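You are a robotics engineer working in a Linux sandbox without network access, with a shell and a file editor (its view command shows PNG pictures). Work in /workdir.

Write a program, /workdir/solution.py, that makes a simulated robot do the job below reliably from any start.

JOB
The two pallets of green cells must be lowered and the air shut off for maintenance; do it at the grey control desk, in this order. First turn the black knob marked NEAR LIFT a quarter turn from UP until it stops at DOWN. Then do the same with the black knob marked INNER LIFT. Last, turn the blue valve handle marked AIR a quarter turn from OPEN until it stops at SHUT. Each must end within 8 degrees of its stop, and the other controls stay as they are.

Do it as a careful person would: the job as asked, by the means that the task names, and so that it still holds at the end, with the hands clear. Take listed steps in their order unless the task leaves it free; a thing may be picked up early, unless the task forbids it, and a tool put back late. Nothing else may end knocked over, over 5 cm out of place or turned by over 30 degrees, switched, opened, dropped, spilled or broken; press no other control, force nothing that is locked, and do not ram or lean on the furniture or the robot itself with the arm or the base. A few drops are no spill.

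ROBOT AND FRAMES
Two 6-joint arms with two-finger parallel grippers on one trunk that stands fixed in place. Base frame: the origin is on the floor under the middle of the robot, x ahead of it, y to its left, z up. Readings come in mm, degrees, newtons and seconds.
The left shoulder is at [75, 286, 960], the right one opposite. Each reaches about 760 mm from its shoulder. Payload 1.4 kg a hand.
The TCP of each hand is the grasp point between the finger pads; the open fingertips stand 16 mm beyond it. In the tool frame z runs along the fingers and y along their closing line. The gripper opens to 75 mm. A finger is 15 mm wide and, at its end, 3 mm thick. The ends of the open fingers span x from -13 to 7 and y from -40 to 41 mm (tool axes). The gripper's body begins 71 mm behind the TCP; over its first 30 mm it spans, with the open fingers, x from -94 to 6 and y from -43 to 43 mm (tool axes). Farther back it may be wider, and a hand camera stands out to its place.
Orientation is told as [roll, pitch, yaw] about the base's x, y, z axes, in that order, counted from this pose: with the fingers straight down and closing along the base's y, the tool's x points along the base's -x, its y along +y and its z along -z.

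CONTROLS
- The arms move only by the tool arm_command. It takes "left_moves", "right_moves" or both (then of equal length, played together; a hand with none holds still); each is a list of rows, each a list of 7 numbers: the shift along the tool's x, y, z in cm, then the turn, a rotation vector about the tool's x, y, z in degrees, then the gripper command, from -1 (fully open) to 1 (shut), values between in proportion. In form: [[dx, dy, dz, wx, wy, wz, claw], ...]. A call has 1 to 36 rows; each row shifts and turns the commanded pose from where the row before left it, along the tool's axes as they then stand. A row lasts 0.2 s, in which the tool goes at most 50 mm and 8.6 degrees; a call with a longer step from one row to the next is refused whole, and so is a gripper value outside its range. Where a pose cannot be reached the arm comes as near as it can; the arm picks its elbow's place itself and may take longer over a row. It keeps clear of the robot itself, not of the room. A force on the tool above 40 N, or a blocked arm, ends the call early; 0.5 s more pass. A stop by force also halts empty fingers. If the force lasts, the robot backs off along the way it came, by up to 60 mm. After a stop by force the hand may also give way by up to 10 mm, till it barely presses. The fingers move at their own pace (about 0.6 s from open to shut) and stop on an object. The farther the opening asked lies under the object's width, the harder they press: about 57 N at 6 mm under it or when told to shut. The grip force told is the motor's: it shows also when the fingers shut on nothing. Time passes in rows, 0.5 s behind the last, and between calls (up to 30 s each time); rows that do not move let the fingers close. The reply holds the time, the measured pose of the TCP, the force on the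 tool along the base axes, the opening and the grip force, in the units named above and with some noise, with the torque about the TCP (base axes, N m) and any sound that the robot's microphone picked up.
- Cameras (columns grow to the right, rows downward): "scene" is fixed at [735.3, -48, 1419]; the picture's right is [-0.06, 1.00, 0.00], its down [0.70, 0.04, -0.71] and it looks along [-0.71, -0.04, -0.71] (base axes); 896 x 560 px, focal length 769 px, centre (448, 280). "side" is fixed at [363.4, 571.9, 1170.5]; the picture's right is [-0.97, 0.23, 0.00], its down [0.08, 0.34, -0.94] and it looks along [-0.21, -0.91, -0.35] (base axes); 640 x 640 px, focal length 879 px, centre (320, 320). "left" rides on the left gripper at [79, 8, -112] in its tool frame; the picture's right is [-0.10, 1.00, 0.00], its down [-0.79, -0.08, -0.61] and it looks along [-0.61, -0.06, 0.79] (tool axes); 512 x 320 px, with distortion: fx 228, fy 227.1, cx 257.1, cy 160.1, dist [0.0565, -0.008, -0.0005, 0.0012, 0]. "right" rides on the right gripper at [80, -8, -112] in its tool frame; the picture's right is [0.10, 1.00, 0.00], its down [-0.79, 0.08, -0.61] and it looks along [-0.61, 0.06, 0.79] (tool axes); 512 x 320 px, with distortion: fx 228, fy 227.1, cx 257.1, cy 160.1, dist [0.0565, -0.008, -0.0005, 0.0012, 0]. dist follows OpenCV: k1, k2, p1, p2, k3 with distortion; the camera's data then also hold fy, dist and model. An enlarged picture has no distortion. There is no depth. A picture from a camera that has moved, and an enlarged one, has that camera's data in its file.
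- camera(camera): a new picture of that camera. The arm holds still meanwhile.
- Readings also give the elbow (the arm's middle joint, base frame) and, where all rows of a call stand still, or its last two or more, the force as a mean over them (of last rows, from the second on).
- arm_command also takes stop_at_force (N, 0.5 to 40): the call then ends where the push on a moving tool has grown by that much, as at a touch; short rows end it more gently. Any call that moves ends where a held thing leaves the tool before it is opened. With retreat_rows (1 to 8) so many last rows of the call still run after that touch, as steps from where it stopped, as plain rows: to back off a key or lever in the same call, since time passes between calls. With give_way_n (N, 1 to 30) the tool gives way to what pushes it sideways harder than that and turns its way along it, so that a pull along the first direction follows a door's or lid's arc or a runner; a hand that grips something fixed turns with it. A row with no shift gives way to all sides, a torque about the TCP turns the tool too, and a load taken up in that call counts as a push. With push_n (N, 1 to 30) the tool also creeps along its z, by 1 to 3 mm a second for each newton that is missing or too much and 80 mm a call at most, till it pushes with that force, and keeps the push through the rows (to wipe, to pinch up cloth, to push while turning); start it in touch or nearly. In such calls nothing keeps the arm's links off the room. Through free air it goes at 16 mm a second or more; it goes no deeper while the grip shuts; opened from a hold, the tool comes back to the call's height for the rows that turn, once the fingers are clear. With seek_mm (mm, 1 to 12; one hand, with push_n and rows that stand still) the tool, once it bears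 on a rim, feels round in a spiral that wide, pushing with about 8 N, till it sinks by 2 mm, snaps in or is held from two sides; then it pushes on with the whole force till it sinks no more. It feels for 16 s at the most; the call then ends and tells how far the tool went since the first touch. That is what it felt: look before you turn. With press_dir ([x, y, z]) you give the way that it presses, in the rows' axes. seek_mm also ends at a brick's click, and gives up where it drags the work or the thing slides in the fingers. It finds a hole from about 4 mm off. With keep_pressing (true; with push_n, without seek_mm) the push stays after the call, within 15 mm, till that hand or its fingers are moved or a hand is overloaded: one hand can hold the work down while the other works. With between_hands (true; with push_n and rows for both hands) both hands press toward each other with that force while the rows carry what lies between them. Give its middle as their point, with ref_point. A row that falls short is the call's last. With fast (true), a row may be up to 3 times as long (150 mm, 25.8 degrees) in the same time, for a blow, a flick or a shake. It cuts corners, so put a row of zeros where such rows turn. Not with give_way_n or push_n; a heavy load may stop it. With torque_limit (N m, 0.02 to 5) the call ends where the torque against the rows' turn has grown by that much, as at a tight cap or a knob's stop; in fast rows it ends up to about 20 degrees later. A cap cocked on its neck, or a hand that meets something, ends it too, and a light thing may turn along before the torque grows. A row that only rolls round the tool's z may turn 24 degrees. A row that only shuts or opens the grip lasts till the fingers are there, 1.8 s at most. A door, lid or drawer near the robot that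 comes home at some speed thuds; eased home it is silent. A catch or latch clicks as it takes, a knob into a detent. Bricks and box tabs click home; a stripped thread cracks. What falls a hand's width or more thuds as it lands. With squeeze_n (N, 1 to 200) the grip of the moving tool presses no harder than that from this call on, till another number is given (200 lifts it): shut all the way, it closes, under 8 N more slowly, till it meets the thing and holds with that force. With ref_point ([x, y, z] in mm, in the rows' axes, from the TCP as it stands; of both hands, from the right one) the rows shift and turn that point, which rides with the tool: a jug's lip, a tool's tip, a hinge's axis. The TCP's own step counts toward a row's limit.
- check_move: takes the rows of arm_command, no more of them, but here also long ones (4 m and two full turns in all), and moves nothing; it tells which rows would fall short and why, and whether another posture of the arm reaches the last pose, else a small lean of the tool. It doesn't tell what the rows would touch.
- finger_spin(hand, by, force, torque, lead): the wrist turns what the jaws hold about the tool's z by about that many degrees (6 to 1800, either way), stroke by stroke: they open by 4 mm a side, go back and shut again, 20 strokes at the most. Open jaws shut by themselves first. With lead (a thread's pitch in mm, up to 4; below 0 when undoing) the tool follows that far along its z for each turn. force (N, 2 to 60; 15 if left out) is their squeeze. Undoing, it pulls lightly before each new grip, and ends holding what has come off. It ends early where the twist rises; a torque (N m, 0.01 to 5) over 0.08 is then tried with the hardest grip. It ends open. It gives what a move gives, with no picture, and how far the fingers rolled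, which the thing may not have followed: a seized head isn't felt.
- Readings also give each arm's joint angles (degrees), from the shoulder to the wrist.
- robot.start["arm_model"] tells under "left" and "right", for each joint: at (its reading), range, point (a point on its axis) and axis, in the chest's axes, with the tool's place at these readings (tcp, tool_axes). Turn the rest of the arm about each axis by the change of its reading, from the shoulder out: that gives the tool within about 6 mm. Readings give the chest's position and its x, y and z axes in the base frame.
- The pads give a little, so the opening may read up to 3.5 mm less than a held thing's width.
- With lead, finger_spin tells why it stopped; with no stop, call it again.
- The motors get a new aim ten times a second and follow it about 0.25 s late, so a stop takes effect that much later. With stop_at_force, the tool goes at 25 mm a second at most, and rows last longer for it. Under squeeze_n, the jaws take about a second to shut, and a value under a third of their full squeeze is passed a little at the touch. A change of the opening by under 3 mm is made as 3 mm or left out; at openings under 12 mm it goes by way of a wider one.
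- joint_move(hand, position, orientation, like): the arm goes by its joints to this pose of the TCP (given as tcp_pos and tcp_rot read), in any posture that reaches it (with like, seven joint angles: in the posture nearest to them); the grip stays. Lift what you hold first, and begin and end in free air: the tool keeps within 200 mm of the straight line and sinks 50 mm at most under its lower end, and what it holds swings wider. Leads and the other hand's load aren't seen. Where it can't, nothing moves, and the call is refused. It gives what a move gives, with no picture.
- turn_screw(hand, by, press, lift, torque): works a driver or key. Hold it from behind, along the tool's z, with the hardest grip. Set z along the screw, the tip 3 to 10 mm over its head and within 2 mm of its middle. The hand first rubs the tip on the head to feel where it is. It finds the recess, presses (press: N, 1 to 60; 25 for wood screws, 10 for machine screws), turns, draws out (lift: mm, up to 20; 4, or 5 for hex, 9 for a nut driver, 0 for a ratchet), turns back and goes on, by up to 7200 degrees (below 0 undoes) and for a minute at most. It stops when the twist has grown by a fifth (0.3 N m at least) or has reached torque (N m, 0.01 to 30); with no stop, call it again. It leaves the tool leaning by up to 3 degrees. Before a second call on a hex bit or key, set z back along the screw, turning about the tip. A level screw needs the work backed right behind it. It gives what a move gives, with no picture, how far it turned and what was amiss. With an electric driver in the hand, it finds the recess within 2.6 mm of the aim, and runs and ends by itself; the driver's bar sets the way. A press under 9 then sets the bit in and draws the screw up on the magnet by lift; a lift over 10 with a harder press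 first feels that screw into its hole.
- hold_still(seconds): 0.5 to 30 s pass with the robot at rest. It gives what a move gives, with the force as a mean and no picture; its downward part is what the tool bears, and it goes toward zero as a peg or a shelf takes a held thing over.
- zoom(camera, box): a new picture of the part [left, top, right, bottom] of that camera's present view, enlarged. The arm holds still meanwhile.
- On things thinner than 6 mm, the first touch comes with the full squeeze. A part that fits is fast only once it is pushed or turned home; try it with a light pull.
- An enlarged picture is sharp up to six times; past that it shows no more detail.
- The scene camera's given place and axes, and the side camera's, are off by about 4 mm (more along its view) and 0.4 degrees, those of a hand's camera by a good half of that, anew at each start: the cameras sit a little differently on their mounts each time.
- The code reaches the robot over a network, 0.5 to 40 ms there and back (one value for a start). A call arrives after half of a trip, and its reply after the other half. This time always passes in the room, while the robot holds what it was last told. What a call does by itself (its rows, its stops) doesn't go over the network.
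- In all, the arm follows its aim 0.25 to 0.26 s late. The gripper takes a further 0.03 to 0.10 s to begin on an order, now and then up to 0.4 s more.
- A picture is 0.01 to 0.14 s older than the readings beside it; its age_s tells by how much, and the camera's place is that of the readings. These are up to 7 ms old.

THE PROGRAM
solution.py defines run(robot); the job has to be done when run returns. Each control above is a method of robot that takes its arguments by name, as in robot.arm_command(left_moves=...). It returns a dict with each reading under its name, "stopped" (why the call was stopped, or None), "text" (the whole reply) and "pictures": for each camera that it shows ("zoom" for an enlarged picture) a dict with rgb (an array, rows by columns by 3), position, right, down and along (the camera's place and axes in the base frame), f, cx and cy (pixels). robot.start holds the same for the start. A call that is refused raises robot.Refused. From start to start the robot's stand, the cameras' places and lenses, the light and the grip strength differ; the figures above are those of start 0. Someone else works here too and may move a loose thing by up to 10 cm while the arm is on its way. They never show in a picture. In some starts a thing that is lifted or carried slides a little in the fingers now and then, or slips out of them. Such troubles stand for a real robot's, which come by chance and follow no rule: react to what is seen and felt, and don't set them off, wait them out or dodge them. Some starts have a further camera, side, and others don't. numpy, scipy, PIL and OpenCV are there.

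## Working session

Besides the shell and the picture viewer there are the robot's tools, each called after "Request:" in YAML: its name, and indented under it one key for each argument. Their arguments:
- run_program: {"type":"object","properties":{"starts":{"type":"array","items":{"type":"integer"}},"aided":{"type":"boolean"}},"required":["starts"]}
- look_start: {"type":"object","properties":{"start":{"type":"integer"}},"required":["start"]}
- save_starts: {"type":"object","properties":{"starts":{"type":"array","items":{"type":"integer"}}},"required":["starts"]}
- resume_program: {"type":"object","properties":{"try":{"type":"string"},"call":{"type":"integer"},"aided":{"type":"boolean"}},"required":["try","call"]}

Start 0 reads:
clock: 0.0
left_tcp_pos: [263.8, 75.1, 1014.9]
left_tcp_rot: [0.2, -0.4, -0.1]
left_contact_force: [0.8, 1.0, -0.1]
left_wrist_torque: [-0.01, -0.06, -0.01]
left_gripper_width: 75.1
left_grasp_force: 0.1
left_joint angles: [42.4, 14.2, 0.0, 80.5, 85.1, 90.4, 42.3]
left_elbow: [123.0, 242.9, 1216.1]
right_tcp_pos: [334.2, -208.5, 960.4]
right_tcp_rot: [0.5, 0.0, 0.0]
right_contact_force: [-0.1, -0.7, 0.0]
right_wrist_torque: [-0.01, -0.03, 0.0]
right_gripper_width: 75.1
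right_grasp_force: 0.1
right_joint angles: [15.8, 12.9, 0.0, 94.6, 72.3, 89.5, 15.8]
right_elbow: [136.0, -279.2, 1216.8]
chest position: [-0.1, 0.1, 960.1]
chest axes: [[1.0, -0.0004, 0.0], [0.0004, 1.0, 0.0], [0.0, 0.0, 1.0]]
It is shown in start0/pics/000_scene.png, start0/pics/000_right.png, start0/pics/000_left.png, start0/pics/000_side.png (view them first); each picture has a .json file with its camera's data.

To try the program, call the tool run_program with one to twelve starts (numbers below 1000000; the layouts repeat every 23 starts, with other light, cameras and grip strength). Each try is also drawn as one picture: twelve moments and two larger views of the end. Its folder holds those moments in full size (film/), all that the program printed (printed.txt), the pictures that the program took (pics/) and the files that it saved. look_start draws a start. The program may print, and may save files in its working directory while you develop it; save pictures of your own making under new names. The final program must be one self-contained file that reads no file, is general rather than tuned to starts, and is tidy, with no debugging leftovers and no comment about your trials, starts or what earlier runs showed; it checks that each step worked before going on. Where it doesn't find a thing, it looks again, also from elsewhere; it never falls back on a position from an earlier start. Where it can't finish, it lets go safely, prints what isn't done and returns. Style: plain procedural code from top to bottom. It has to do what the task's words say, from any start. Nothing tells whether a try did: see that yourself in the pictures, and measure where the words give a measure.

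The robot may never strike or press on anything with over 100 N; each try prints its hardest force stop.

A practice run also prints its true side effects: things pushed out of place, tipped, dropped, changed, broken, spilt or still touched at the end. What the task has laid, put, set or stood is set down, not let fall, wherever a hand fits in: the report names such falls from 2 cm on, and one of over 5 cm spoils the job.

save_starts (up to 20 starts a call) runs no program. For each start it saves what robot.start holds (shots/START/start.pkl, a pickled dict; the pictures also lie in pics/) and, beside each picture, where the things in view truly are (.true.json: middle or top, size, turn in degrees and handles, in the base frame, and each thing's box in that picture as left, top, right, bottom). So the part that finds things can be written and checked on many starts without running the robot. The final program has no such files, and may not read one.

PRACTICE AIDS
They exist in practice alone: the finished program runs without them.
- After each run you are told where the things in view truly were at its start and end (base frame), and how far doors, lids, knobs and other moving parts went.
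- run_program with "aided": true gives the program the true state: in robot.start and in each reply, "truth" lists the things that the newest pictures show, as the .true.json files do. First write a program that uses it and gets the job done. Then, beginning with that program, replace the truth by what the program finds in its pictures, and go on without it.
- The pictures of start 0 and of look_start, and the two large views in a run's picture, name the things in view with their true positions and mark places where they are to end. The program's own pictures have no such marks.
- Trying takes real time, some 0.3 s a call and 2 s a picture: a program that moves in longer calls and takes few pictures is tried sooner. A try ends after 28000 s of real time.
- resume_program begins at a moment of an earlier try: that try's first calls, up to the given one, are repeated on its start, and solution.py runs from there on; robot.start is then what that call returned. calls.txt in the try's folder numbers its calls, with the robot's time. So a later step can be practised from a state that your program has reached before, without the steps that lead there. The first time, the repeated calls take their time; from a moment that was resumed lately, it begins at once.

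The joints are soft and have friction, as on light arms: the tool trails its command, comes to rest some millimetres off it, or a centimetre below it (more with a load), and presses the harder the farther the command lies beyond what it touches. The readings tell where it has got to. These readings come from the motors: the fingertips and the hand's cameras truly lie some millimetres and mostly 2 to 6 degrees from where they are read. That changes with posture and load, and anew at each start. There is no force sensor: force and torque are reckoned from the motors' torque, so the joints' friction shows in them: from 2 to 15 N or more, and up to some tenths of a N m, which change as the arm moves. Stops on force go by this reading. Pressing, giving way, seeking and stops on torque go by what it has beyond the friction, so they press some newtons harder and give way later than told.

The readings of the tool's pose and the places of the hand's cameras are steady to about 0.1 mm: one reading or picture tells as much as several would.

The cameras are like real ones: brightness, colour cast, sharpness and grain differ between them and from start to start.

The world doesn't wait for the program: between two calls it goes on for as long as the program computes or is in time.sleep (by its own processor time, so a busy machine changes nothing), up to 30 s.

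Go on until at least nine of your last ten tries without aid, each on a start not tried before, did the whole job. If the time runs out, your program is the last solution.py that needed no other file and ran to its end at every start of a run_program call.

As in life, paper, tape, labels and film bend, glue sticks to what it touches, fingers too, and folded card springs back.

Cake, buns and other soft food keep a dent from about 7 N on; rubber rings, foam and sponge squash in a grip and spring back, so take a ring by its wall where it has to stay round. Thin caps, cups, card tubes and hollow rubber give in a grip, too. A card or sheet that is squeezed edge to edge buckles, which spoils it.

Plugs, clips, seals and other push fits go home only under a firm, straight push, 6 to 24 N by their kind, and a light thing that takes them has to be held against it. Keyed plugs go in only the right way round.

```bash
cd /workdir; ls -laR . | head -50; cat start0/pics/*.json
```

```text
.:
total 16
drwxr-xr-x  4 agent agent 4096 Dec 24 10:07 .
drwxr-xr-x 22 root  root  4096 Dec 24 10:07 ..
drwxr-xr-x  2 agent agent 4096 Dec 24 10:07 pics
drwxr-xr-x  3 agent agent 4096 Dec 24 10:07 start0

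./pics:
total 8
drwxr-xr-x 2 agent agent 4096 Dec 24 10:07 .
drwxr-xr-x 4 agent agent 4096 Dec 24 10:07 ..

./start0:
total 12
drwxr-xr-x 3 agent agent 4096 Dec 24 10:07 .
drwxr-xr-x 4 agent agent 4096 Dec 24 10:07 ..
drwxr-xr-x 2 agent agent 4096 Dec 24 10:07 pics

./start0/pics:
total 1656
drwxr-xr-x 2 agent agent   4096 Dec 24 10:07 .
drwxr-xr-x 3 agent agent   4096 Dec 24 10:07 ..
-rw-r--r-- 1 agent agent    272 Jan  1  1970 000_left.json
-rw-r--r-- 1 agent agent 195661 Jan  1  1970 000_left.png
-rw-r--r-- 1 agent agent    274 Jan  1  1970 000_right.json
-rw-r--r-- 1 agent agent 256003 Jan  1  1970 000_right.png
-rw-r--r-- 1 agent agent    193 Jan  1  1970 000_scene.json
-rw-r--r-- 1 agent agent 617817 Jan  1  1970 000_scene.png
-rw-r--r-- 1 agent agent    193 Jan  1  1970 000_side.json
-rw-r--r-- 1 agent agent 594860 Jan  1  1970 000_side.png
{"position": [183.2, 83.8, 1127.5], "right": [0.1002, 0.995, 0.0051], "down": [0.7829, -0.0821, 0.6166], "along": [0.614, -0.0579, -0.7872], "f": 228.0, "cx": 257.1, "cy": 160.1, "fy": 227.1, "dist": [0.0565, -0.008, -0.0005, 0.0012, 0], "model": "radial", "age_s": 0.113}{"position": [254.0, -217.1, 1072.3], "right": [-0.097, 0.9952, 0.0093], "down": [0.7875, 0.0711, 0.6121], "along": [0.6086, 0.0666, -0.7907], "f": 228.0, "cx": 257.1, "cy": 160.1, "fy": 227.1, "dist": [0.0565, -0.008, -0.0005, 0.0012, 0], "model": "radial", "age_s": 0.109}{"position": [735.3, -48.0, 1419.0], "right": [-0.0567, 0.9984, 0.0], "down": [0.7049, 0.04, -0.7082], "along": [-0.7071, -0.0401, -0.706], "f": 769.3, "cx": 448.0, "cy": 280.0, "age_s": 0.118}{"position": [363.4, 571.9, 1170.5], "right": [-0.9739, 0.2269, 0.0], "down": [0.0785, 0.337, -0.9382], "along": [-0.2129, -0.9137, -0.346], "f": 879.2, "cx": 320.0, "cy": 320.0, "age_s": 0.12}
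```

View /workdir/start0/pics/000_scene.png

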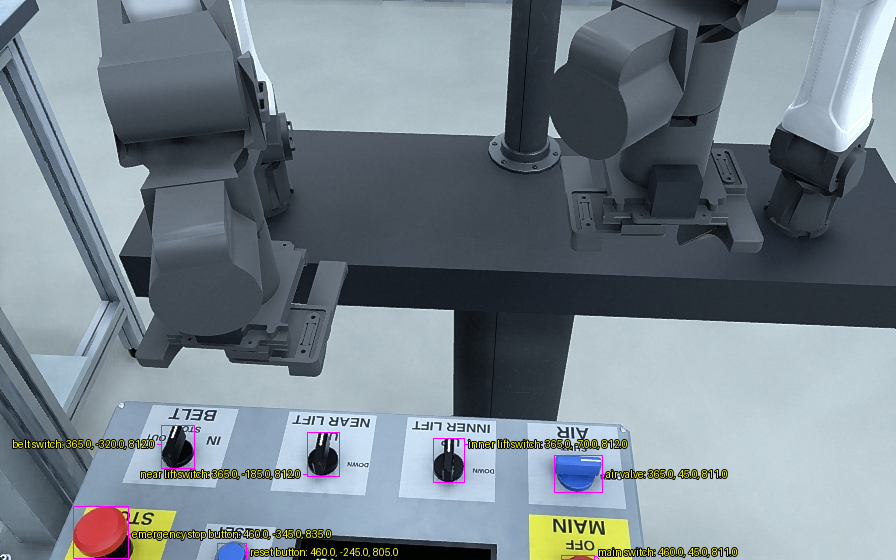

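View /workdir/start0/pics/000_right.png

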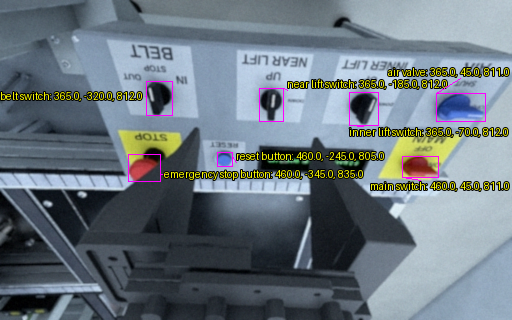

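View /workdir/start0/pics/000_left.png

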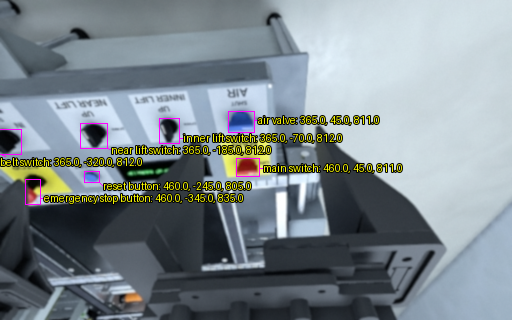

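View /workdir/start0/pics/000_side.png

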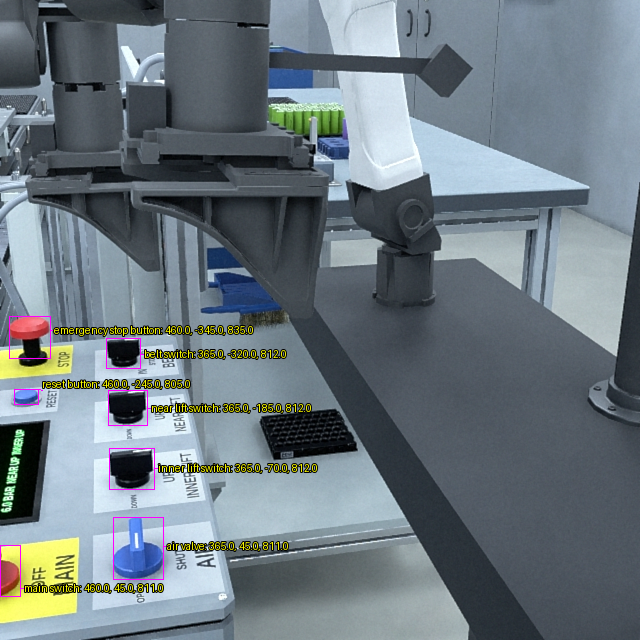

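Request:
save_starts:
  starts: [0,1,2,3,4,5,6,7,8,9,10,11,12,13,14,15,16,17,18,19]

```text
shots/0: start.pkl, pics/000_scene.true.json, pics/000_right.true.json, pics/000_left.true.json, pics/000_side.true.json
shots/1: start.pkl, pics/000_scene.true.json, pics/000_right.true.json, pics/000_left.true.json, pics/000_side.true.json
shots/2: start.pkl, pics/000_scene.true.json, pics/000_right.true.json, pics/000_left.true.json, pics/000_side.true.json
shots/3: start.pkl, pics/000_scene.true.json, pics/000_right.true.json, pics/000_left.true.json, pics/000_side.true.json
shots/4: start.pkl, pics/000_scene.true.json, pics/000_right.true.json, pics/000_left.true.json, pics/000_side.true.json
shots/5: start.pkl, pics/000_scene.true.json, pics/000_right.true.json, pics/000_left.true.json, pics/000_side.true.json
shots/6: start.pkl, pics/000_scene.true.json, pics/000_right.true.json, pics/000_left.true.json, pics/000_side.true.json
shots/7: start.pkl, pics/000_scene.true.json, pics/000_right.true.json, pics/000_left.true.json, pics/000_side.true.json
shots/8: start.pkl, pics/000_scene.true.json, pics/000_right.true.json, pics/000_left.true.json, pics/000_side.true.json
shots/9: start.pkl, pics/000_scene.true.json, pics/000_right.true.json, pics/000_left.true.json, pics/000_side.true.json
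shots/10: start.pkl, pics/000_scene.true.json, pics/000_right.true.json, pics/000_left.true.json, pics/000_side.true.json
shots/11: start.pkl, pics/000_scene.true.json, pics/000_right.true.json, pics/000_left.true.json, pics/000_side.true.json
shots/12: start.pkl, pics/000_scene.true.json, pics/000_right.true.json, pics/000_left.true.json, pics/000_side.true.json
shots/13: start.pkl, pics/000_scene.true.json, pics/000_right.true.json, pics/000_left.true.json, pics/000_side.true.json
shots/14: start.pkl, pics/000_scene.true.json, pics/000_right.true.json, pics/000_left.true.json, pics/000_side.true.json
shots/15: start.pkl, pics/000_scene.true.json, pics/000_right.true.json, pics/000_left.true.json, pics/000_side.true.json
shots/16: start.pkl, pics/000_scene.true.json, pics/000_right.true.json, pics/000_left.true.json, pics/000_side.true.json
shots/17: start.pkl, pics/000_scene.true.json, pics/000_right.true.json, pics/000_left.true.json, pics/000_side.true.json
shots/18: start.pkl, pics/000_scene.true.json, pics/000_right.true.json, pics/000_left.true.json, pics/000_side.true.json
shots/19: start.pkl, pics/000_scene.true.json, pics/000_right.true.json, pics/000_left.true.json, pics/000_side.true.json
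```

Request:
save_starts:
  starts: [20,21,22,23,24,25,26,27,28,29,30,31,32,33,34,35,36,37,38,39]

```text
shots/20: start.pkl, pics/000_scene.true.json, pics/000_right.true.json, pics/000_left.true.json, pics/000_side.true.json
shots/21: start.pkl, pics/000_scene.true.json, pics/000_right.true.json, pics/000_left.true.json, pics/000_side.true.json
shots/22: start.pkl, pics/000_scene.true.json, pics/000_right.true.json, pics/000_left.true.json, pics/000_side.true.json
shots/23: start.pkl, pics/000_scene.true.json, pics/000_right.true.json, pics/000_left.true.json, pics/000_side.true.json
shots/24: start.pkl, pics/000_scene.true.json, pics/000_right.true.json, pics/000_left.true.json, pics/000_side.true.json
shots/25: start.pkl, pics/000_scene.true.json, pics/000_right.true.json, pics/000_left.true.json, pics/000_side.true.json
shots/26: start.pkl, pics/000_scene.true.json, pics/000_right.true.json, pics/000_left.true.json, pics/000_side.true.json
shots/27: start.pkl, pics/000_scene.true.json, pics/000_right.true.json, pics/000_left.true.json, pics/000_side.true.json
shots/28: start.pkl, pics/000_scene.true.json, pics/000_right.true.json, pics/000_left.true.json, pics/000_side.true.json
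shots/29: start.pkl, pics/000_scene.true.json, pics/000_right.true.json, pics/000_left.true.json, pics/000_side.true.json
shots/30: start.pkl, pics/000_scene.true.json, pics/000_right.true.json, pics/000_left.true.json, pics/000_side.true.json
shots/31: start.pkl, pics/000_scene.true.json, pics/000_right.true.json, pics/000_left.true.json, pics/000_side.true.json
shots/32: start.pkl, pics/000_scene.true.json, pics/000_right.true.json, pics/000_left.true.json, pics/000_side.true.json
shots/33: start.pkl, pics/000_scene.true.json, pics/000_right.true.json, pics/000_left.true.json, pics/000_side.true.json
shots/34: start.pkl, pics/000_scene.true.json, pics/000_right.true.json, pics/000_left.true.json, pics/000_side.true.json
shots/35: start.pkl, pics/000_scene.true.json, pics/000_right.true.json, pics/000_left.true.json, pics/000_side.true.json
shots/36: start.pkl, pics/000_scene.true.json, pics/000_right.true.json, pics/000_left.true.json, pics/000_side.true.json
shots/37: start.pkl, pics/000_scene.true.json, pics/000_right.true.json, pics/000_left.true.json, pics/000_side.true.json
shots/38: start.pkl, pics/000_scene.true.json, pics/000_right.true.json, pics/000_left.true.json, pics/000_side.true.json
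shots/39: start.pkl, pics/000_scene.true.json, pics/000_right.true.json, pics/000_left.true.json, pics/000_side.true.json
```

```bash
cd /workdir; ls -R shots/0; cat shots/0/pics/000_scene.true.json; echo; cat shots/1/pics/000_right.true.json; echo; python3 -c "
import pickle
s=pickle.load(open('shots/0/start.pkl','rb'))
for k,v in s.items():
    if k=='pictures':
        for c,p in v.items(): print(c,{a:(b.shape if a=='rgb' else b) for a,b in p.items()})
    else: print(k,repr(v))
"; python3 -c "import cv2,scipy,numpy,PIL,sys;print(cv2.__version__,scipy.__version__,numpy.__version__,PIL.__version__,sys.version)"; nproc; fc-list | head
```

```text
shots/0:
pics
start.pkl

shots/0/pics:
000_left.json
000_left.png
000_left.true.json
000_right.json
000_right.png
000_right.true.json
000_scene.json
000_scene.png
000_scene.true.json
000_side.json
000_side.png
000_side.true.json
{"time_s": 0.0, "things": [{"name": "near lift switch", "centre": [365.0, -185.0, 812.0], "handles": [[365.0, -185.0, 818.0]], "moves": "turns", "axis": [0.0, 0.0, -1.0], "pivot": [365.0, -185.0, 800.0], "now": 0.0, "shut_open": [0.0, 90.0], "box": [307, 432, 339, 476]}, {"name": "inner lift switch", "centre": [365.0, -70.0, 812.0], "handles": [[365.0, -70.0, 818.0]], "moves": "turns", "axis": [0.0, 0.0, -1.0], "pivot": [365.0, -70.0, 800.0], "now": 0.0, "shut_open": [0.0, 90.0], "box": [433, 438, 464, 482]}, {"name": "air valve", "centre": [365.0, 45.0, 811.0], "handles": [[365.0, 45.0, 818.0]], "moves": "turns", "axis": [0.0, 0.0, -1.0], "pivot": [365.0, 45.0, 800.0], "now": 90.0, "shut_open": [0.0, 90.0], "box": [554, 455, 602, 492]}, {"name": "belt switch", "centre": [365.0, -320.0, 812.0], "handles": [[365.0, -320.0, 818.0]], "moves": "turns", "axis": [0.0, 0.0, -1.0], "pivot": [365.0, -320.0, 800.0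], "now": 0.0, "shut_open": [-60.0, 60.0], "box": [161, 425, 194, 468]}, {"name": "reset button", "centre": [460.0, -245.0, 805.0], "handles": [[460.0, -245.0, 809.0]], "moves": "slides", "axis": [0.0, 0.0, -1.0], "now": -0.0, "shut_open": [0.0, 4.0], "box": [217, 543, 246, 560]}, {"name": "emergency stop button", "centre": [460.0, -345.0, 835.0], "handles": [[460.0, -345.0, 840.0]], "moves": "slides", "axis": [0.0, 0.0, -1.0], "now": 0.0, "shut_open": [0.0, 8.0], "box": [73, 506, 128, 558]}, {"name": "main switch", "centre": [460.0, 45.0, 811.0], "handles": [[460.0, 45.0, 818.0]], "moves": "turns", "axis": [0.0, 0.0, -1.0], "pivot": [460.0, 45.0, 800.0], "now": 90.0, "shut_open": [0.0, 90.0], "box": [561, 555, 594, 560]}]}
{"time_s": 0.0, "things": [{"name": "near lift switch", "centre": [365.0, -135.0, 812.0], "handles": [[365.0, -135.0, 818.0]], "moves": "turns", "axis": [0.0, 0.0, -1.0], "pivot": [365.0, -135.0, 800.0], "now": 0.0, "shut_open": [0.0, 90.0], "box": [271, 112, 290, 137]}, {"name": "inner lift switch", "centre": [365.0, -20.0, 812.0], "handles": [[365.0, -20.0, 818.0]], "moves": "turns", "axis": [0.0, 0.0, -1.0], "pivot": [365.0, -20.0, 800.0], "now": 0.0, "shut_open": [0.0, 90.0], "box": [344, 121, 366, 147]}, {"name": "air valve", "centre": [365.0, 95.0, 811.0], "handles": [[365.0, 95.0, 818.0]], "moves": "turns", "axis": [0.0, 0.0, -1.0], "pivot": [365.0, 95.0, 800.0], "now": 90.0, "shut_open": [0.0, 90.0], "box": [414, 127, 452, 150]}, {"name": "belt switch", "centre": [365.0, -270.0, 812.0], "handles": [[365.0, -270.0, 818.0]], "moves": "turns", "axis": [0.0, 0.0, -1.0], "pivot": [365.0, -270.0, 800.0], "now": 0.0, "shut_open": [-60.0, 60.0], "box": [181, 99, 201, 126]}, {"name": "main switch", "centre": [460.0, 95.0, 811.0], "handles": [[460.0, 95.0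, 818.0]], "moves": "turns", "axis": [0.0, 0.0, -1.0], "pivot": [460.0, 95.0, 800.0], "now": 90.0, "shut_open": [0.0, 90.0], "box": [386, 175, 416, 195]}, {"name": "reset button", "centre": [460.0, -195.0, 805.0], "handles": [[460.0, -195.0, 809.0]], "moves": "slides", "axis": [0.0, 0.0, -1.0], "now": -0.0, "shut_open": [0.0, 4.0], "box": [230, 159, 243, 171]}, {"name": "emergency stop button", "centre": [460.0, -295.0, 835.0], "handles": [[460.0, -295.0, 840.0]], "moves": "slides", "axis": [0.0, 0.0, -1.0], "now": 0.0, "shut_open": [0.0, 8.0]}]}
stopped None
text 'clock: 0.0\nleft_tcp_pos: [263.8, 75.1, 1014.9]\nleft_tcp_rot: [0.2, -0.4, -0.1]\nleft_contact_force: [0.8, 1.0, -0.1]\nleft_wrist_torque: [-0.01, -0.06, -0.01]\nleft_gripper_width: 75.1\nleft_grasp_force: 0.1\nleft_joint angles: [42.4, 14.2, 0.0, 80.5, 85.1, 90.4, 42.3]\nleft_elbow: [123.0, 242.9, 1216.1]\nright_tcp_pos: [334.2, -208.5, 960.4]\nright_tcp_rot: [0.5, 0.0, 0.0]\nright_contact_force: [-0.1, -0.7, 0.0]\nright_wrist_torque: [-0.01, -0.03, 0.0]\nright_gripper_width: 75.1\nright_grasp_force: 0.1\nright_joint angles: [15.8, 12.9, 0.0, 94.6, 72.3, 89.5, 15.8]\nright_elbow: [136.0, -279.2, 1216.8]\nchest position: [-0.1, 0.1, 960.1]\nchest axes: [[1.0, -0.0004, 0.0], [0.0004, 1.0, 0.0], [0.0, 0.0, 1.0]]'
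clock 0.0
left_tcp_pos [263.8, 75.1, 1014.9]
left_tcp_rot [0.2, -0.4, -0.1]
left_contact_force [0.8, 1.0, -0.1]
left_wrist_torque [-0.01, -0.06, -0.01]
left_gripper_width 75.1
left_grasp_force 0.1
left_joint angles [42.4, 14.2, 0.0, 80.5, 85.1, 90.4, 42.3]
left_elbow [123.0, 242.9, 1216.1]
right_tcp_pos [334.2, -208.5, 960.4]
right_tcp_rot [0.5, 0.0, 0.0]
right_contact_force [-0.1, -0.7, 0.0]
right_wrist_torque [-0.01, -0.03, 0.0]
right_gripper_width 75.1
right_grasp_force 0.1
right_joint angles [15.8, 12.9, 0.0, 94.6, 72.3, 89.5, 15.8]
right_elbow [136.0, -279.2, 1216.8]
chest position [-0.1, 0.1, 960.1]
chest axes [[1.0, -0.0004, 0.0], [0.0004, 1.0, 0.0], [0.0, 0.0, 1.0]]
scene {'position': array([ 735.3,  -48. , 1419. ]), 'right': array([-0.0567,  0.9984,  0.    ]), 'down': array([ 0.7049,  0.04  , -0.7082]), 'along': array([-0.7071, -0.0401, -0.706 ]), 'f': 769.3, 'cx': 448.0, 'cy': 280.0, 'age_s': 0.118, 'rgb': (560, 896, 3)}
right {'position': array([ 254. , -217.1, 1072.3]), 'right': array([-0.097 ,  0.9952,  0.0093]), 'down': array([0.7875, 0.0711, 0.6121]), 'along': array([ 0.6086,  0.0666, -0.7907]), 'f': 228.0, 'cx': 257.1, 'cy': 160.1, 'fy': 227.1, 'dist': array([ 0.0565, -0.008 , -0.0005,  0.0012,  0.    ]), 'model': 'radial', 'age_s': 0.109, 'rgb': (320, 512, 3)}
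left {'position': array([ 183.2,   83.8, 1127.5]), 'right': array([0.1002, 0.995 , 0.0051]), 'down': array([ 0.7829, -0.0821,  0.6166]), 'along': array([ 0.614 , -0.0579, -0.7872]), 'f': 228.0, 'cx': 257.1, 'cy': 160.1, 'fy': 227.1, 'dist': array([ 0.0565, -0.008 , -0.0005,  0.0012,  0.    ]), 'model': 'radial', 'age_s': 0.113, 'rgb': (320, 512, 3)}
side {'position': array([ 363.4,  571.9, 1170.5]), 'right': array([-0.9739,  0.2269,  0.    ]), 'down': array([ 0.0785,  0.337 , -0.9382]), 'along': array([-0.2129, -0.9137, -0.346 ]), 'f': 879.2, 'cx': 320.0, 'cy': 320.0, 'age_s': 0.12, 'rgb': (640, 640, 3)}
arm_model {'left': {'at': [42.39, 14.19, 0.0, 80.53, 85.1, 90.42, 42.27], 'range': [[-148.0, 173.0], [-88.0, 118.0], [0.0, 0.0], [2.0, 175.0], [-88.0, 88.0], [2.0, 178.0], [-118.0, 118.0]], 'point': [[60.0, 300.0, -40.9], [74.8, 286.5, 0.0], [74.8, 286.5, 0.0], [122.6, 242.9, 255.9], [306.5, 74.9, 295.6], [335.9, 48.1, 221.7], [307.0, 74.9, 186.3]], 'axis': [[0.0, 0.0, -1.0], [0.6742, 0.7386, 0.0], [0.0, 0.0, 0.0], [0.6742, 0.7386, 0.0], [0.6742, 0.7386, 0.0], [0.7385, -0.6742, 0.003], [-0.0071, -0.0033, 1.0]], 'slides': [False, False, False, False, False, False, False], 'tcp': [263.9, 75.4, 54.9], 'tool_axes': [[-1.0, 0.0021, -0.0071], [0.0021, 1.0, 0.0033], [0.0071, 0.0033, -1.0]]}, 'right': {'at': [15.83, 12.89, 0.0, 94.64, 72.34, 89.55, 15.81], 'range': [[-148.0, 173.0], [-88.0, 118.0], [0.0, 0.0], [2.0, 175.0], [-88.0, 88.0], [2.0, 178.0], [-118.0, 118.0]], 'point': [[60.0, -300.0, -40.9], [79.2, -294.5, 0.0], [79.2, -294.5, 0.0], [135.9, -278.5, 257.3], [378.1, -209.8, 240.7], [416.2, -199.0, 166.8], [378.2, -209.5, 131.4]], 'axis': [[0.0, 0.0, 1.0], [-0.2727, 0.9621, 0.0], [0.0, 0.0, 0.0], [-0.2727, 0.9621, 0.0], [-0.2727, 0.9621, 0.0], [-0.9621, -0.2727, -0.0021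], [-0.0001, 0.0082, -1.0]], 'slides': [False, False, False, False, False, False, False], 'tcp': [334.2, -208.4, 0.4], 'tool_axes': [[-1.0, -0.0003, 0.0001], [-0.0003, 1.0, 0.0082], [-0.0001, 0.0082, -1.0]]}}
4.12.0 1.16.1 2.3.5 12.3.0 3.13.15 (main, Aug  5 2026, 12:25:43) [GCC 15.3.0]
2bash: fc-list: command not found
```

```bash
cd /workdir; cat > summ.py <<'E'
import pickle,json,numpy as np
for i in range(40):
    s=pickle.load(open(f'shots/{i}/start.pkl','rb'))
    T={}
    for c in s['pictures']:
        for t in json.load(open(f'shots/{i}/pics/000_{c}.true.json'))['things']: T[t['name']]=t
    print(i,[ (n[:5],t['centre'],t['now']) for n,t in sorted(T.items()) if n[:3] in('nea','inn','air','bel')], list(s['pictures']), s['left_tcp_pos'],s['left_tcp_rot'],s['right_tcp_pos'],s['right_tcp_rot'],s['pictures']['scene']['position'],s['chest position'], s['pictures']['scene']['f'], s['pictures']['right']['f'])
E
python3 summ.py
python3 -c "
from PIL import Image
for k in range(2):
  M=Image.new('RGB',(448*4,280*3))
  for j in range(12):
    i=k*12+j
    M.paste(Image.open(f'shots/{i}/pics/000_scene.png').resize((448,280)),((j%4)*448,(j//4)*280))
  M.save(f'pics/scenes{k}.png')
  M=Image.new('RGB',(512*3,320*4))
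  for j in range(12):
    i=k*12+j
    M.paste(Image.open(f'shots/{i}/pics/000_right.png'),((j%3)*512,(j//3)*320))
  M.save(f'pics/rights{k}.png')
"
```

```text
0 [('air v', [365.0, 45.0, 811.0], 90.0), ('belt ', [365.0, -320.0, 812.0], 0.0), ('inner', [365.0, -70.0, 812.0], 0.0), ('near ', [365.0, -185.0, 812.0], 0.0)] ['scene', 'right', 'left', 'side'] [263.8, 75.1, 1014.9] [0.2, -0.4, -0.1] [334.2, -208.5, 960.4] [0.5, 0.0, 0.0] [ 735.3  -48.  1419. ] [-0.1, 0.1, 960.1] 769.3 228.0
1 [('air v', [365.0, 95.0, 811.0], 90.0), ('belt ', [365.0, -270.0, 812.0], 0.0), ('inner', [365.0, -20.0, 812.0], 0.0), ('near ', [365.0, -135.0, 812.0], 0.0)] ['scene', 'right', 'left', 'side'] [262.9, 78.0, 985.7] [0.3, -0.3, -0.1] [288.6, -166.8, 1011.4] [0.6, -0.1, -0.1] [ 453.2  517.2 1291.6] [0.1, 0.1, 960.1] 769.3 228.0
2 [('air v', [365.0, 145.0, 811.0], 90.0), ('belt ', [365.0, -220.0, 812.0], 0.0), ('inner', [365.0, 30.0, 812.0], 0.0), ('near ', [365.0, -85.0, 812.0], 0.0)] ['scene', 'right', 'left', 'side'] [371.0, 195.8, 960.8] [-0.6, 0.1, -0.1] [309.0, -122.8, 988.0] [0.5, 0.0, 0.1] [ 829.9   18.8 1282.1] [0.2, 0.0, 960.1] 769.3 228.0
3 [('air v', [365.0, 45.0, 811.0], 90.0), ('belt ', [365.0, -320.0, 812.0], 0.0), ('inner', [365.0, -70.0, 812.0], 0.0), ('near ', [365.0, -185.0, 812.0], 0.0)] ['scene', 'right', 'left', 'side'] [322.6, 78.7, 961.8] [-0.6, 0.1, -0.3] [343.9, -192.2, 960.4] [0.5, 0.0, 0.0] [ 802.8  222.8 1777. ] [0.0, 0.1, 960.0] 769.3 228.0
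4 [('air v', [365.0, 95.0, 811.0], 90.0), ('belt ', [365.0, -270.0, 812.0], 0.0), ('inner', [365.0, -20.0, 812.0], 0.0), ('near ', [365.0, -135.0, 812.0], 0.0)] ['scene', 'right', 'left', 'side'] [262.5, 71.1, 999.1] [-0.5, 0.2, -0.3] [341.0, -193.8, 960.8] [0.4, 0.6, 0.1] [ 652.4 -216.9 1469.3] [0.0, 0.1, 959.9] 769.3 228.0
5 [('air v', [365.0, 145.0, 811.0], 90.0), ('belt ', [365.0, -220.0, 812.0], 0.0), ('inner', [365.0, 30.0, 812.0], 0.0), ('near ', [365.0, -85.0, 812.0], 0.0)] ['scene', 'right', 'left', 'side'] [299.1, 148.7, 993.7] [-0.6, -0.2, -0.1] [319.9, -90.0, 960.6] [0.3, 0.2, 0.1] [ 669.6  195.6 1446.2] [0.1, 0.0, 959.8] 755.8 228.0
6 [('air v', [365.0, 45.0, 811.0], 90.0), ('belt ', [365.0, -320.0, 812.0], 0.0), ('inner', [365.0, -70.0, 812.0], 0.0), ('near ', [365.0, -185.0, 812.0], 0.0)] ['scene', 'right', 'left', 'side'] [262.4, 81.3, 1014.4] [-0.1, -0.4, -0.1] [289.1, -166.2, 990.0] [0.3, 0.2, -0.1] [ 822.   -11.  1315.9] [-0.0, 0.1, 959.8] 769.3 228.0
7 [('air v', [365.0, 95.0, 811.0], 90.0), ('belt ', [365.0, -270.0, 812.0], 0.0), ('inner', [365.0, -20.0, 812.0], 0.0), ('near ', [365.0, -135.0, 812.0], 0.0)] ['scene', 'right', 'left', 'side'] [306.2, 133.2, 960.7] [-0.2, -0.4, -0.3] [312.0, -119.9, 960.9] [0.0, -0.4, 0.1] [ 839.5  -51.3 1280.4] [-0.0, 0.0, 960.0] 769.3 228.0
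8 [('air v', [365.0, 145.0, 811.0], 90.0), ('belt ', [365.0, -220.0, 812.0], 0.0), ('inner', [365.0, 30.0, 812.0], 0.0), ('near ', [365.0, -85.0, 812.0], 0.0)] ['scene', 'right', 'left', 'side'] [284.4, 173.8, 1014.9] [-0.2, 0.2, 0.0] [252.1, -101.5, 1019.2] [0.5, 0.0, 0.1] [1054.7 -225.  1518.5] [-0.0, 0.1, 960.0] 769.3 228.0
9 [('air v', [365.0, 45.0, 811.0], 90.0), ('belt ', [365.0, -320.0, 812.0], 0.0), ('inner', [365.0, -70.0, 812.0], 0.0), ('near ', [365.0, -185.0, 812.0], 0.0)] ['scene', 'right', 'left', 'side'] [267.9, 55.3, 986.2] [0.0, -0.4, -0.1] [341.5, -248.5, 986.0] [0.3, 0.7, 0.0] [ 590.7  304.7 1394.5] [0.1, 0.3, 960.0] 769.3 228.0
10 [('air v', [365.0, 95.0, 811.0], 90.0), ('belt ', [365.0, -270.0, 812.0], 0.0), ('inner', [365.0, -20.0, 812.0], 0.0), ('near ', [365.0, -135.0, 812.0], 0.0)] ['scene', 'right', 'left', 'side'] [308.1, 126.3, 995.9] [-0.5, -0.1, -0.2] [294.1, -156.6, 992.9] [0.4, 0.1, -0.1] [ 872.1  438.2 1623.7] [0.0, 0.1, 960.1] 769.3 228.0
11 [('air v', [365.0, 145.0, 811.0], 90.0), ('belt ', [365.0, -220.0, 812.0], 0.0), ('inner', [365.0, 30.0, 812.0], 0.0), ('near ', [365.0, -85.0, 812.0], 0.0)] ['scene', 'right', 'left', 'side'] [350.3, 178.8, 960.4] [-0.4, 0.2, -0.1] [267.7, -567.3, 1000.9] [0.1, -0.6, -0.4] [ 686.5    5.  1639.9] [0.0, 0.0, 959.9] 769.3 228.0
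12 [('air v', [365.0, 45.0, 811.0], 90.0), ('belt ', [365.0, -320.0, 812.0], 0.0), ('inner', [365.0, -70.0, 812.0], 0.0), ('near ', [365.0, -185.0, 812.0], 0.0)] ['scene', 'right', 'left', 'side'] [269.8, 46.8, 960.9] [0.0, -0.5, -0.2] [326.1, -220.8, 990.2] [0.3, 0.1, 0.0] [ 781.4  108.6 1321.9] [-0.1, 0.1, 960.2] 769.3 228.0
13 [('air v', [365.0, 95.0, 811.0], 90.0), ('belt ', [365.0, -270.0, 812.0], 0.0), ('inner', [365.0, -20.0, 812.0], 0.0), ('near ', [365.0, -135.0, 812.0], 0.0)] ['scene', 'right', 'left', 'side'] [306.3, 132.5, 961.0] [-0.6, -0.3, -0.2] [302.3, -134.9, 960.3] [-0.1, 0.7, 0.1] [ 784.3 -161.8 1335.8] [0.1, 0.0, 959.8] 769.3 228.0
14 [('air v', [365.0, 145.0, 811.0], 90.0), ('belt ', [365.0, -220.0, 812.0], 0.0), ('inner', [365.0, 30.0, 812.0], 0.0), ('near ', [365.0, -85.0, 812.0], 0.0)] ['scene', 'right', 'left', 'side'] [331.6, 212.3, 980.7] [-0.4, 0.0, -0.1] [305.9, -134.5, 960.6] [-0.2, -0.3, 0.2] [ 759.7   72.9 1388.9] [0.1, 0.0, 960.0] 769.3 228.0
15 [('air v', [365.0, 95.0, 811.0], 90.0), ('belt ', [365.0, -270.0, 812.0], 0.0), ('inner', [365.0, -20.0, 812.0], 0.0), ('near ', [365.0, -135.0, 812.0], 0.0)] ['scene', 'right', 'left', 'side'] [319.5, 91.2, 961.2] [-0.4, 0.2, -0.2] [303.9, -134.3, 960.4] [0.5, 0.1, 0.2] [1134.2  114.8 1439.8] [0.2, 0.1, 960.0] 769.3 228.0
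16 [('air v', [365.0, 145.0, 811.0], 90.0), ('belt ', [365.0, -220.0, 812.0], 0.0), ('inner', [365.0, 30.0, 812.0], 0.0), ('near ', [365.0, -85.0, 812.0], 0.0)] ['scene', 'right', 'left', 'side'] [308.1, 125.4, 960.9] [-0.6, 0.0, -0.3] [268.7, -570.3, 987.2] [-1.1, -0.3, -0.2] [ 808.8 -505.1 1513.5] [0.1, -0.0, 960.0] 769.3 228.0
17 [('air v', [365.0, 95.0, 811.0], 90.0), ('belt ', [365.0, -270.0, 812.0], 0.0), ('inner', [365.0, -20.0, 812.0], 0.0), ('near ', [365.0, -135.0, 812.0], 0.0)] ['scene', 'right', 'left', 'side'] [315.3, 108.4, 960.7] [0.0, 0.2, 0.1] [309.3, -127.3, 960.7] [-0.1, -0.5, 0.2] [ 919.2 -259.  1683.3] [-0.0, -0.0, 959.9] 769.3 228.0
18 [('air v', [365.0, 145.0, 811.0], 90.0), ('belt ', [365.0, -220.0, 812.0], 0.0), ('inner', [365.0, 30.0, 812.0], 0.0), ('near ', [365.0, -85.0, 812.0], 0.0)] ['scene', 'right', 'left', 'side'] [307.3, 127.2, 960.8] [-0.5, 0.0, -0.3] [306.0, -129.5, 960.3] [0.5, 0.2, 0.5] [ 607.8 -642.2 1669.7] [0.1, -0.0, 959.9] 769.3 228.0
19 [('air v', [365.0, 95.0, 811.0], 90.0), ('belt ', [365.0, -270.0, 812.0], 0.0), ('inner', [365.0, -20.0, 812.0], 0.0), ('near ', [365.0, -135.0, 812.0], 0.0)] ['scene', 'right', 'left', 'side'] [318.5, 96.7, 960.5] [0.6, 0.3, -0.2] [228.9, -594.1, 1021.4] [-1.2, -0.4, -0.2] [-134.2  261.2 1509. ] [0.1, 0.1, 960.2] 769.3 228.0
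20 [('air v', [365.0, 145.0, 811.0], 90.0), ('belt ', [365.0, -220.0, 812.0], 0.0), ('inner', [365.0, 30.0, 812.0], 0.0), ('near ', [365.0, -85.0, 812.0], 0.0)] ['scene', 'right', 'left', 'side'] [282.7, 175.4, 1002.8] [-0.2, 0.2, -0.2] [263.2, -76.1, 1004.3] [-0.2, -0.4, 0.1] [ 427.7 -394.8 1440.2] [0.1, 0.1, 960.0] 769.3 228.0
21 [('air v', [365.0, 95.0, 811.0], 90.0), ('belt ', [365.0, -270.0, 812.0], 0.0), ('inner', [365.0, -20.0, 812.0], 0.0), ('near ', [365.0, -135.0, 812.0], 0.0)] ['scene', 'right', 'left', 'side'] [318.0, 97.0, 961.3] [-0.4, 0.1, -0.2] [292.7, -158.2, 996.3] [0.4, 0.1, 0.1] [ 683.3 -200.1 1431.8] [0.1, -0.0, 959.9] 769.3 228.0
22 [('air v', [365.0, 145.0, 811.0], 90.0), ('belt ', [365.0, -220.0, 812.0], 0.0), ('inner', [365.0, 30.0, 812.0], 0.0), ('near ', [365.0, -85.0, 812.0], 0.0)] ['scene', 'right', 'left', 'side'] [247.3, 115.7, 1023.7] [0.0, -0.1, -0.2] [261.7, -74.2, 981.8] [0.6, 0.1, 0.0] [ 717.7  226.1 1389. ] [0.1, -0.2, 960.0] 769.3 228.0
23 [('air v', [365.0, 45.0, 811.0], 90.0), ('belt ', [365.0, -320.0, 812.0], 0.0), ('inner', [365.0, -70.0, 812.0], 0.0), ('near ', [365.0, -185.0, 812.0], 0.0)] ['scene', 'right', 'left', 'side'] [318.6, 97.2, 961.2] [-0.6, 0.0, -0.4] [339.5, -199.4, 960.4] [0.5, 0.0, 0.0] [ 681.  -188.5 1457.2] [0.0, -0.1, 960.0] 769.3 228.0
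24 [('air v', [365.0, 95.0, 811.0], 90.0), ('belt ', [365.0, -270.0, 812.0], 0.0), ('inner', [365.0, -20.0, 812.0], 0.0), ('near ', [365.0, -135.0, 812.0], 0.0)] ['scene', 'right', 'left', 'side'] [300.9, 145.6, 999.4] [0.3, -0.2, -0.2] [354.1, -174.2, 960.9] [0.5, -0.1, -0.1] [ 708.1   21.4 1436.8] [-0.2, 0.2, 960.0] 769.3 228.0
25 [('air v', [365.0, 145.0, 811.0], 90.0), ('belt ', [365.0, -220.0, 812.0], 0.0), ('inner', [365.0, 30.0, 812.0], 0.0), ('near ', [365.0, -85.0, 812.0], 0.0)] ['scene', 'right', 'left', 'side'] [302.3, 138.2, 960.8] [-0.5, 0.2, -0.2] [310.6, -119.7, 995.2] [0.5, 0.0, 0.1] [   6.7  562.2 1281.2] [-0.0, 0.1, 960.0] 769.3 228.0
26 [('air v', [365.0, 45.0, 811.0], 90.0), ('belt ', [365.0, -320.0, 812.0], 0.0), ('inner', [365.0, -70.0, 812.0], 0.0), ('near ', [365.0, -185.0, 812.0], 0.0)] ['scene', 'right', 'left', 'side'] [264.2, 74.7, 980.7] [0.4, -0.3, 0.0] [309.8, -243.2, 1029.9] [0.5, 0.0, 0.0] [ 676.3 -267.1 1437.8] [0.0, 0.1, 960.0] 754.9 228.0
27 [('air v', [365.0, 95.0, 811.0], 90.0), ('belt ', [365.0, -270.0, 812.0], 0.0), ('inner', [365.0, -20.0, 812.0], 0.0), ('near ', [365.0, -135.0, 812.0], 0.0)] ['scene', 'right', 'left', 'side'] [254.4, 100.3, 1012.6] [0.0, -0.2, -0.2] [303.7, -131.8, 985.3] [0.2, 0.6, 0.6] [ 662.8 -228.  1436.4] [-0.2, 0.0, 960.1] 748.2 228.0
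28 [('air v', [365.0, 145.0, 811.0], 90.0), ('belt ', [365.0, -220.0, 812.0], 0.0), ('inner', [365.0, 30.0, 812.0], 0.0), ('near ', [365.0, -85.0, 812.0], 0.0)] ['scene', 'right', 'left', 'side'] [291.5, 162.4, 1025.4] [-0.6, -0.2, -0.1] [319.8, -90.0, 960.5] [0.3, 0.2, 0.1] [ 737.4  183.3 1383.4] [0.1, -0.1, 960.1] 769.3 228.0
29 [('air v', [365.0, 45.0, 811.0], 90.0), ('belt ', [365.0, -320.0, 812.0], 0.0), ('inner', [365.0, -70.0, 812.0], 0.0), ('near ', [365.0, -185.0, 812.0], 0.0)] ['scene', 'right', 'left', 'side'] [264.9, 63.1, 961.0] [-0.7, 0.0, -0.2] [323.7, -224.0, 960.3] [0.4, 0.1, 0.0] [ 768.5  -74.6 1374.9] [-0.1, 0.0, 960.1] 769.3 228.0
30 [('air v', [365.0, 95.0, 811.0], 90.0), ('belt ', [365.0, -270.0, 812.0], 0.0), ('inner', [365.0, -20.0, 812.0], 0.0), ('near ', [365.0, -135.0, 812.0], 0.0)] ['scene', 'right', 'left', 'side'] [320.4, 100.2, 960.8] [0.1, -0.5, -0.1] [352.0, -178.2, 960.8] [0.5, -0.1, 0.0] [ 704.   -89.7 1451.1] [-0.0, -0.1, 960.0] 769.3 228.0
31 [('air v', [365.0, 145.0, 811.0], 90.0), ('belt ', [365.0, -220.0, 812.0], 0.0), ('inner', [365.0, 30.0, 812.0], 0.0), ('near ', [365.0, -85.0, 812.0], 0.0)] ['scene', 'right', 'left', 'side'] [304.5, 135.4, 960.1] [0.5, 0.2, -0.2] [318.9, -94.9, 960.8] [0.4, 0.0, 0.1] [1094.8 -174.3 1491.5] [0.1, -0.0, 959.9] 769.3 228.0
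32 [('air v', [365.0, 45.0, 811.0], 90.0), ('belt ', [365.0, -320.0, 812.0], 0.0), ('inner', [365.0, -70.0, 812.0], 0.0), ('near ', [365.0, -185.0, 812.0], 0.0)] ['scene', 'right', 'left', 'side'] [264.6, 62.7, 1003.8] [-0.5, 0.1, -0.2] [329.7, -212.4, 960.2] [0.1, 0.8, 0.0] [ 636.3 -116.1 1502.9] [-0.1, -0.1, 960.0] 769.3 228.0
33 [('air v', [365.0, 95.0, 811.0], 90.0), ('belt ', [365.0, -270.0, 812.0], 0.0), ('inner', [365.0, -20.0, 812.0], 0.0), ('near ', [365.0, -135.0, 812.0], 0.0)] ['scene', 'right', 'left', 'side'] [307.4, 128.0, 961.0] [-0.4, 0.0, -0.2] [348.8, -182.6, 960.6] [0.4, 0.1, 0.0] [ 703.3  572.9 1646.2] [-0.1, -0.0, 960.2] 769.3 228.0
34 [('air v', [365.0, 145.0, 811.0], 90.0), ('belt ', [365.0, -220.0, 812.0], 0.0), ('inner', [365.0, 30.0, 812.0], 0.0), ('near ', [365.0, -85.0, 812.0], 0.0)] ['scene', 'right', 'left', 'side'] [307.2, 126.2, 1005.3] [-0.4, 0.2, -0.3] [311.0, -116.0, 960.5] [0.3, 0.3, 0.3] [ 684.1  393.8 1304. ] [-0.2, -0.0, 959.9] 769.3 228.0
35 [('air v', [365.0, 45.0, 811.0], 90.0), ('belt ', [365.0, -320.0, 812.0], 0.0), ('inner', [365.0, -70.0, 812.0], 0.0), ('near ', [365.0, -185.0, 812.0], 0.0)] ['scene', 'right', 'left', 'side'] [268.6, 54.5, 1008.1] [0.2, -0.5, -0.2] [276.2, -187.6, 1022.3] [0.2, 0.0, -0.2] [ 799.6  -66.3 1350.8] [0.0, 0.1, 960.0] 769.3 228.0
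36 [('air v', [365.0, 95.0, 811.0], 90.0), ('belt ', [365.0, -270.0, 812.0], 0.0), ('inner', [365.0, -20.0, 812.0], 0.0), ('near ', [365.0, -135.0, 812.0], 0.0)] ['scene', 'right', 'left', 'side'] [259.6, 83.0, 1019.6] [-0.8, -0.3, -0.2] [301.2, -143.4, 991.5] [0.2, 0.2, -0.1] [ 612.5 -471.6 1283.7] [-0.1, -0.0, 960.1] 769.3 228.0
37 [('air v', [365.0, 145.0, 811.0], 90.0), ('belt ', [365.0, -220.0, 812.0], 0.0), ('inner', [365.0, 30.0, 812.0], 0.0), ('near ', [365.0, -85.0, 812.0], 0.0)] ['scene', 'right', 'left', 'side'] [288.5, 166.9, 1000.0] [-0.4, 0.1, -0.1] [317.7, -99.3, 980.8] [0.3, 0.1, 0.1] [1007.2  505.8 1436.5] [0.1, -0.0, 959.8] 769.3 228.0
38 [('air v', [365.0, 95.0, 811.0], 90.0), ('belt ', [365.0, -270.0, 812.0], 0.0), ('inner', [365.0, -20.0, 812.0], 0.0), ('near ', [365.0, -135.0, 812.0], 0.0)] ['scene', 'right', 'left', 'side'] [311.3, 115.7, 960.7] [-0.4, 0.2, -0.2] [310.7, -118.0, 960.9] [0.5, 0.1, 0.2] [ 605.5 -159.8 1504.9] [-0.2, 0.1, 960.0] 766.5 228.0
39 [('air v', [365.0, 145.0, 811.0], 90.0), ('belt ', [365.0, -220.0, 812.0], 0.0), ('inner', [365.0, 30.0, 812.0], 0.0), ('near ', [365.0, -85.0, 812.0], 0.0)] ['scene', 'right', 'left', 'side'] [343.2, 194.0, 960.5] [-0.5, -0.1, -0.1] [263.2, -67.0, 1012.0] [0.6, 0.1, 0.0] [  56.7  603.1 1293.9] [-0.1, 0.1, 959.9] 769.3 228.0
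```

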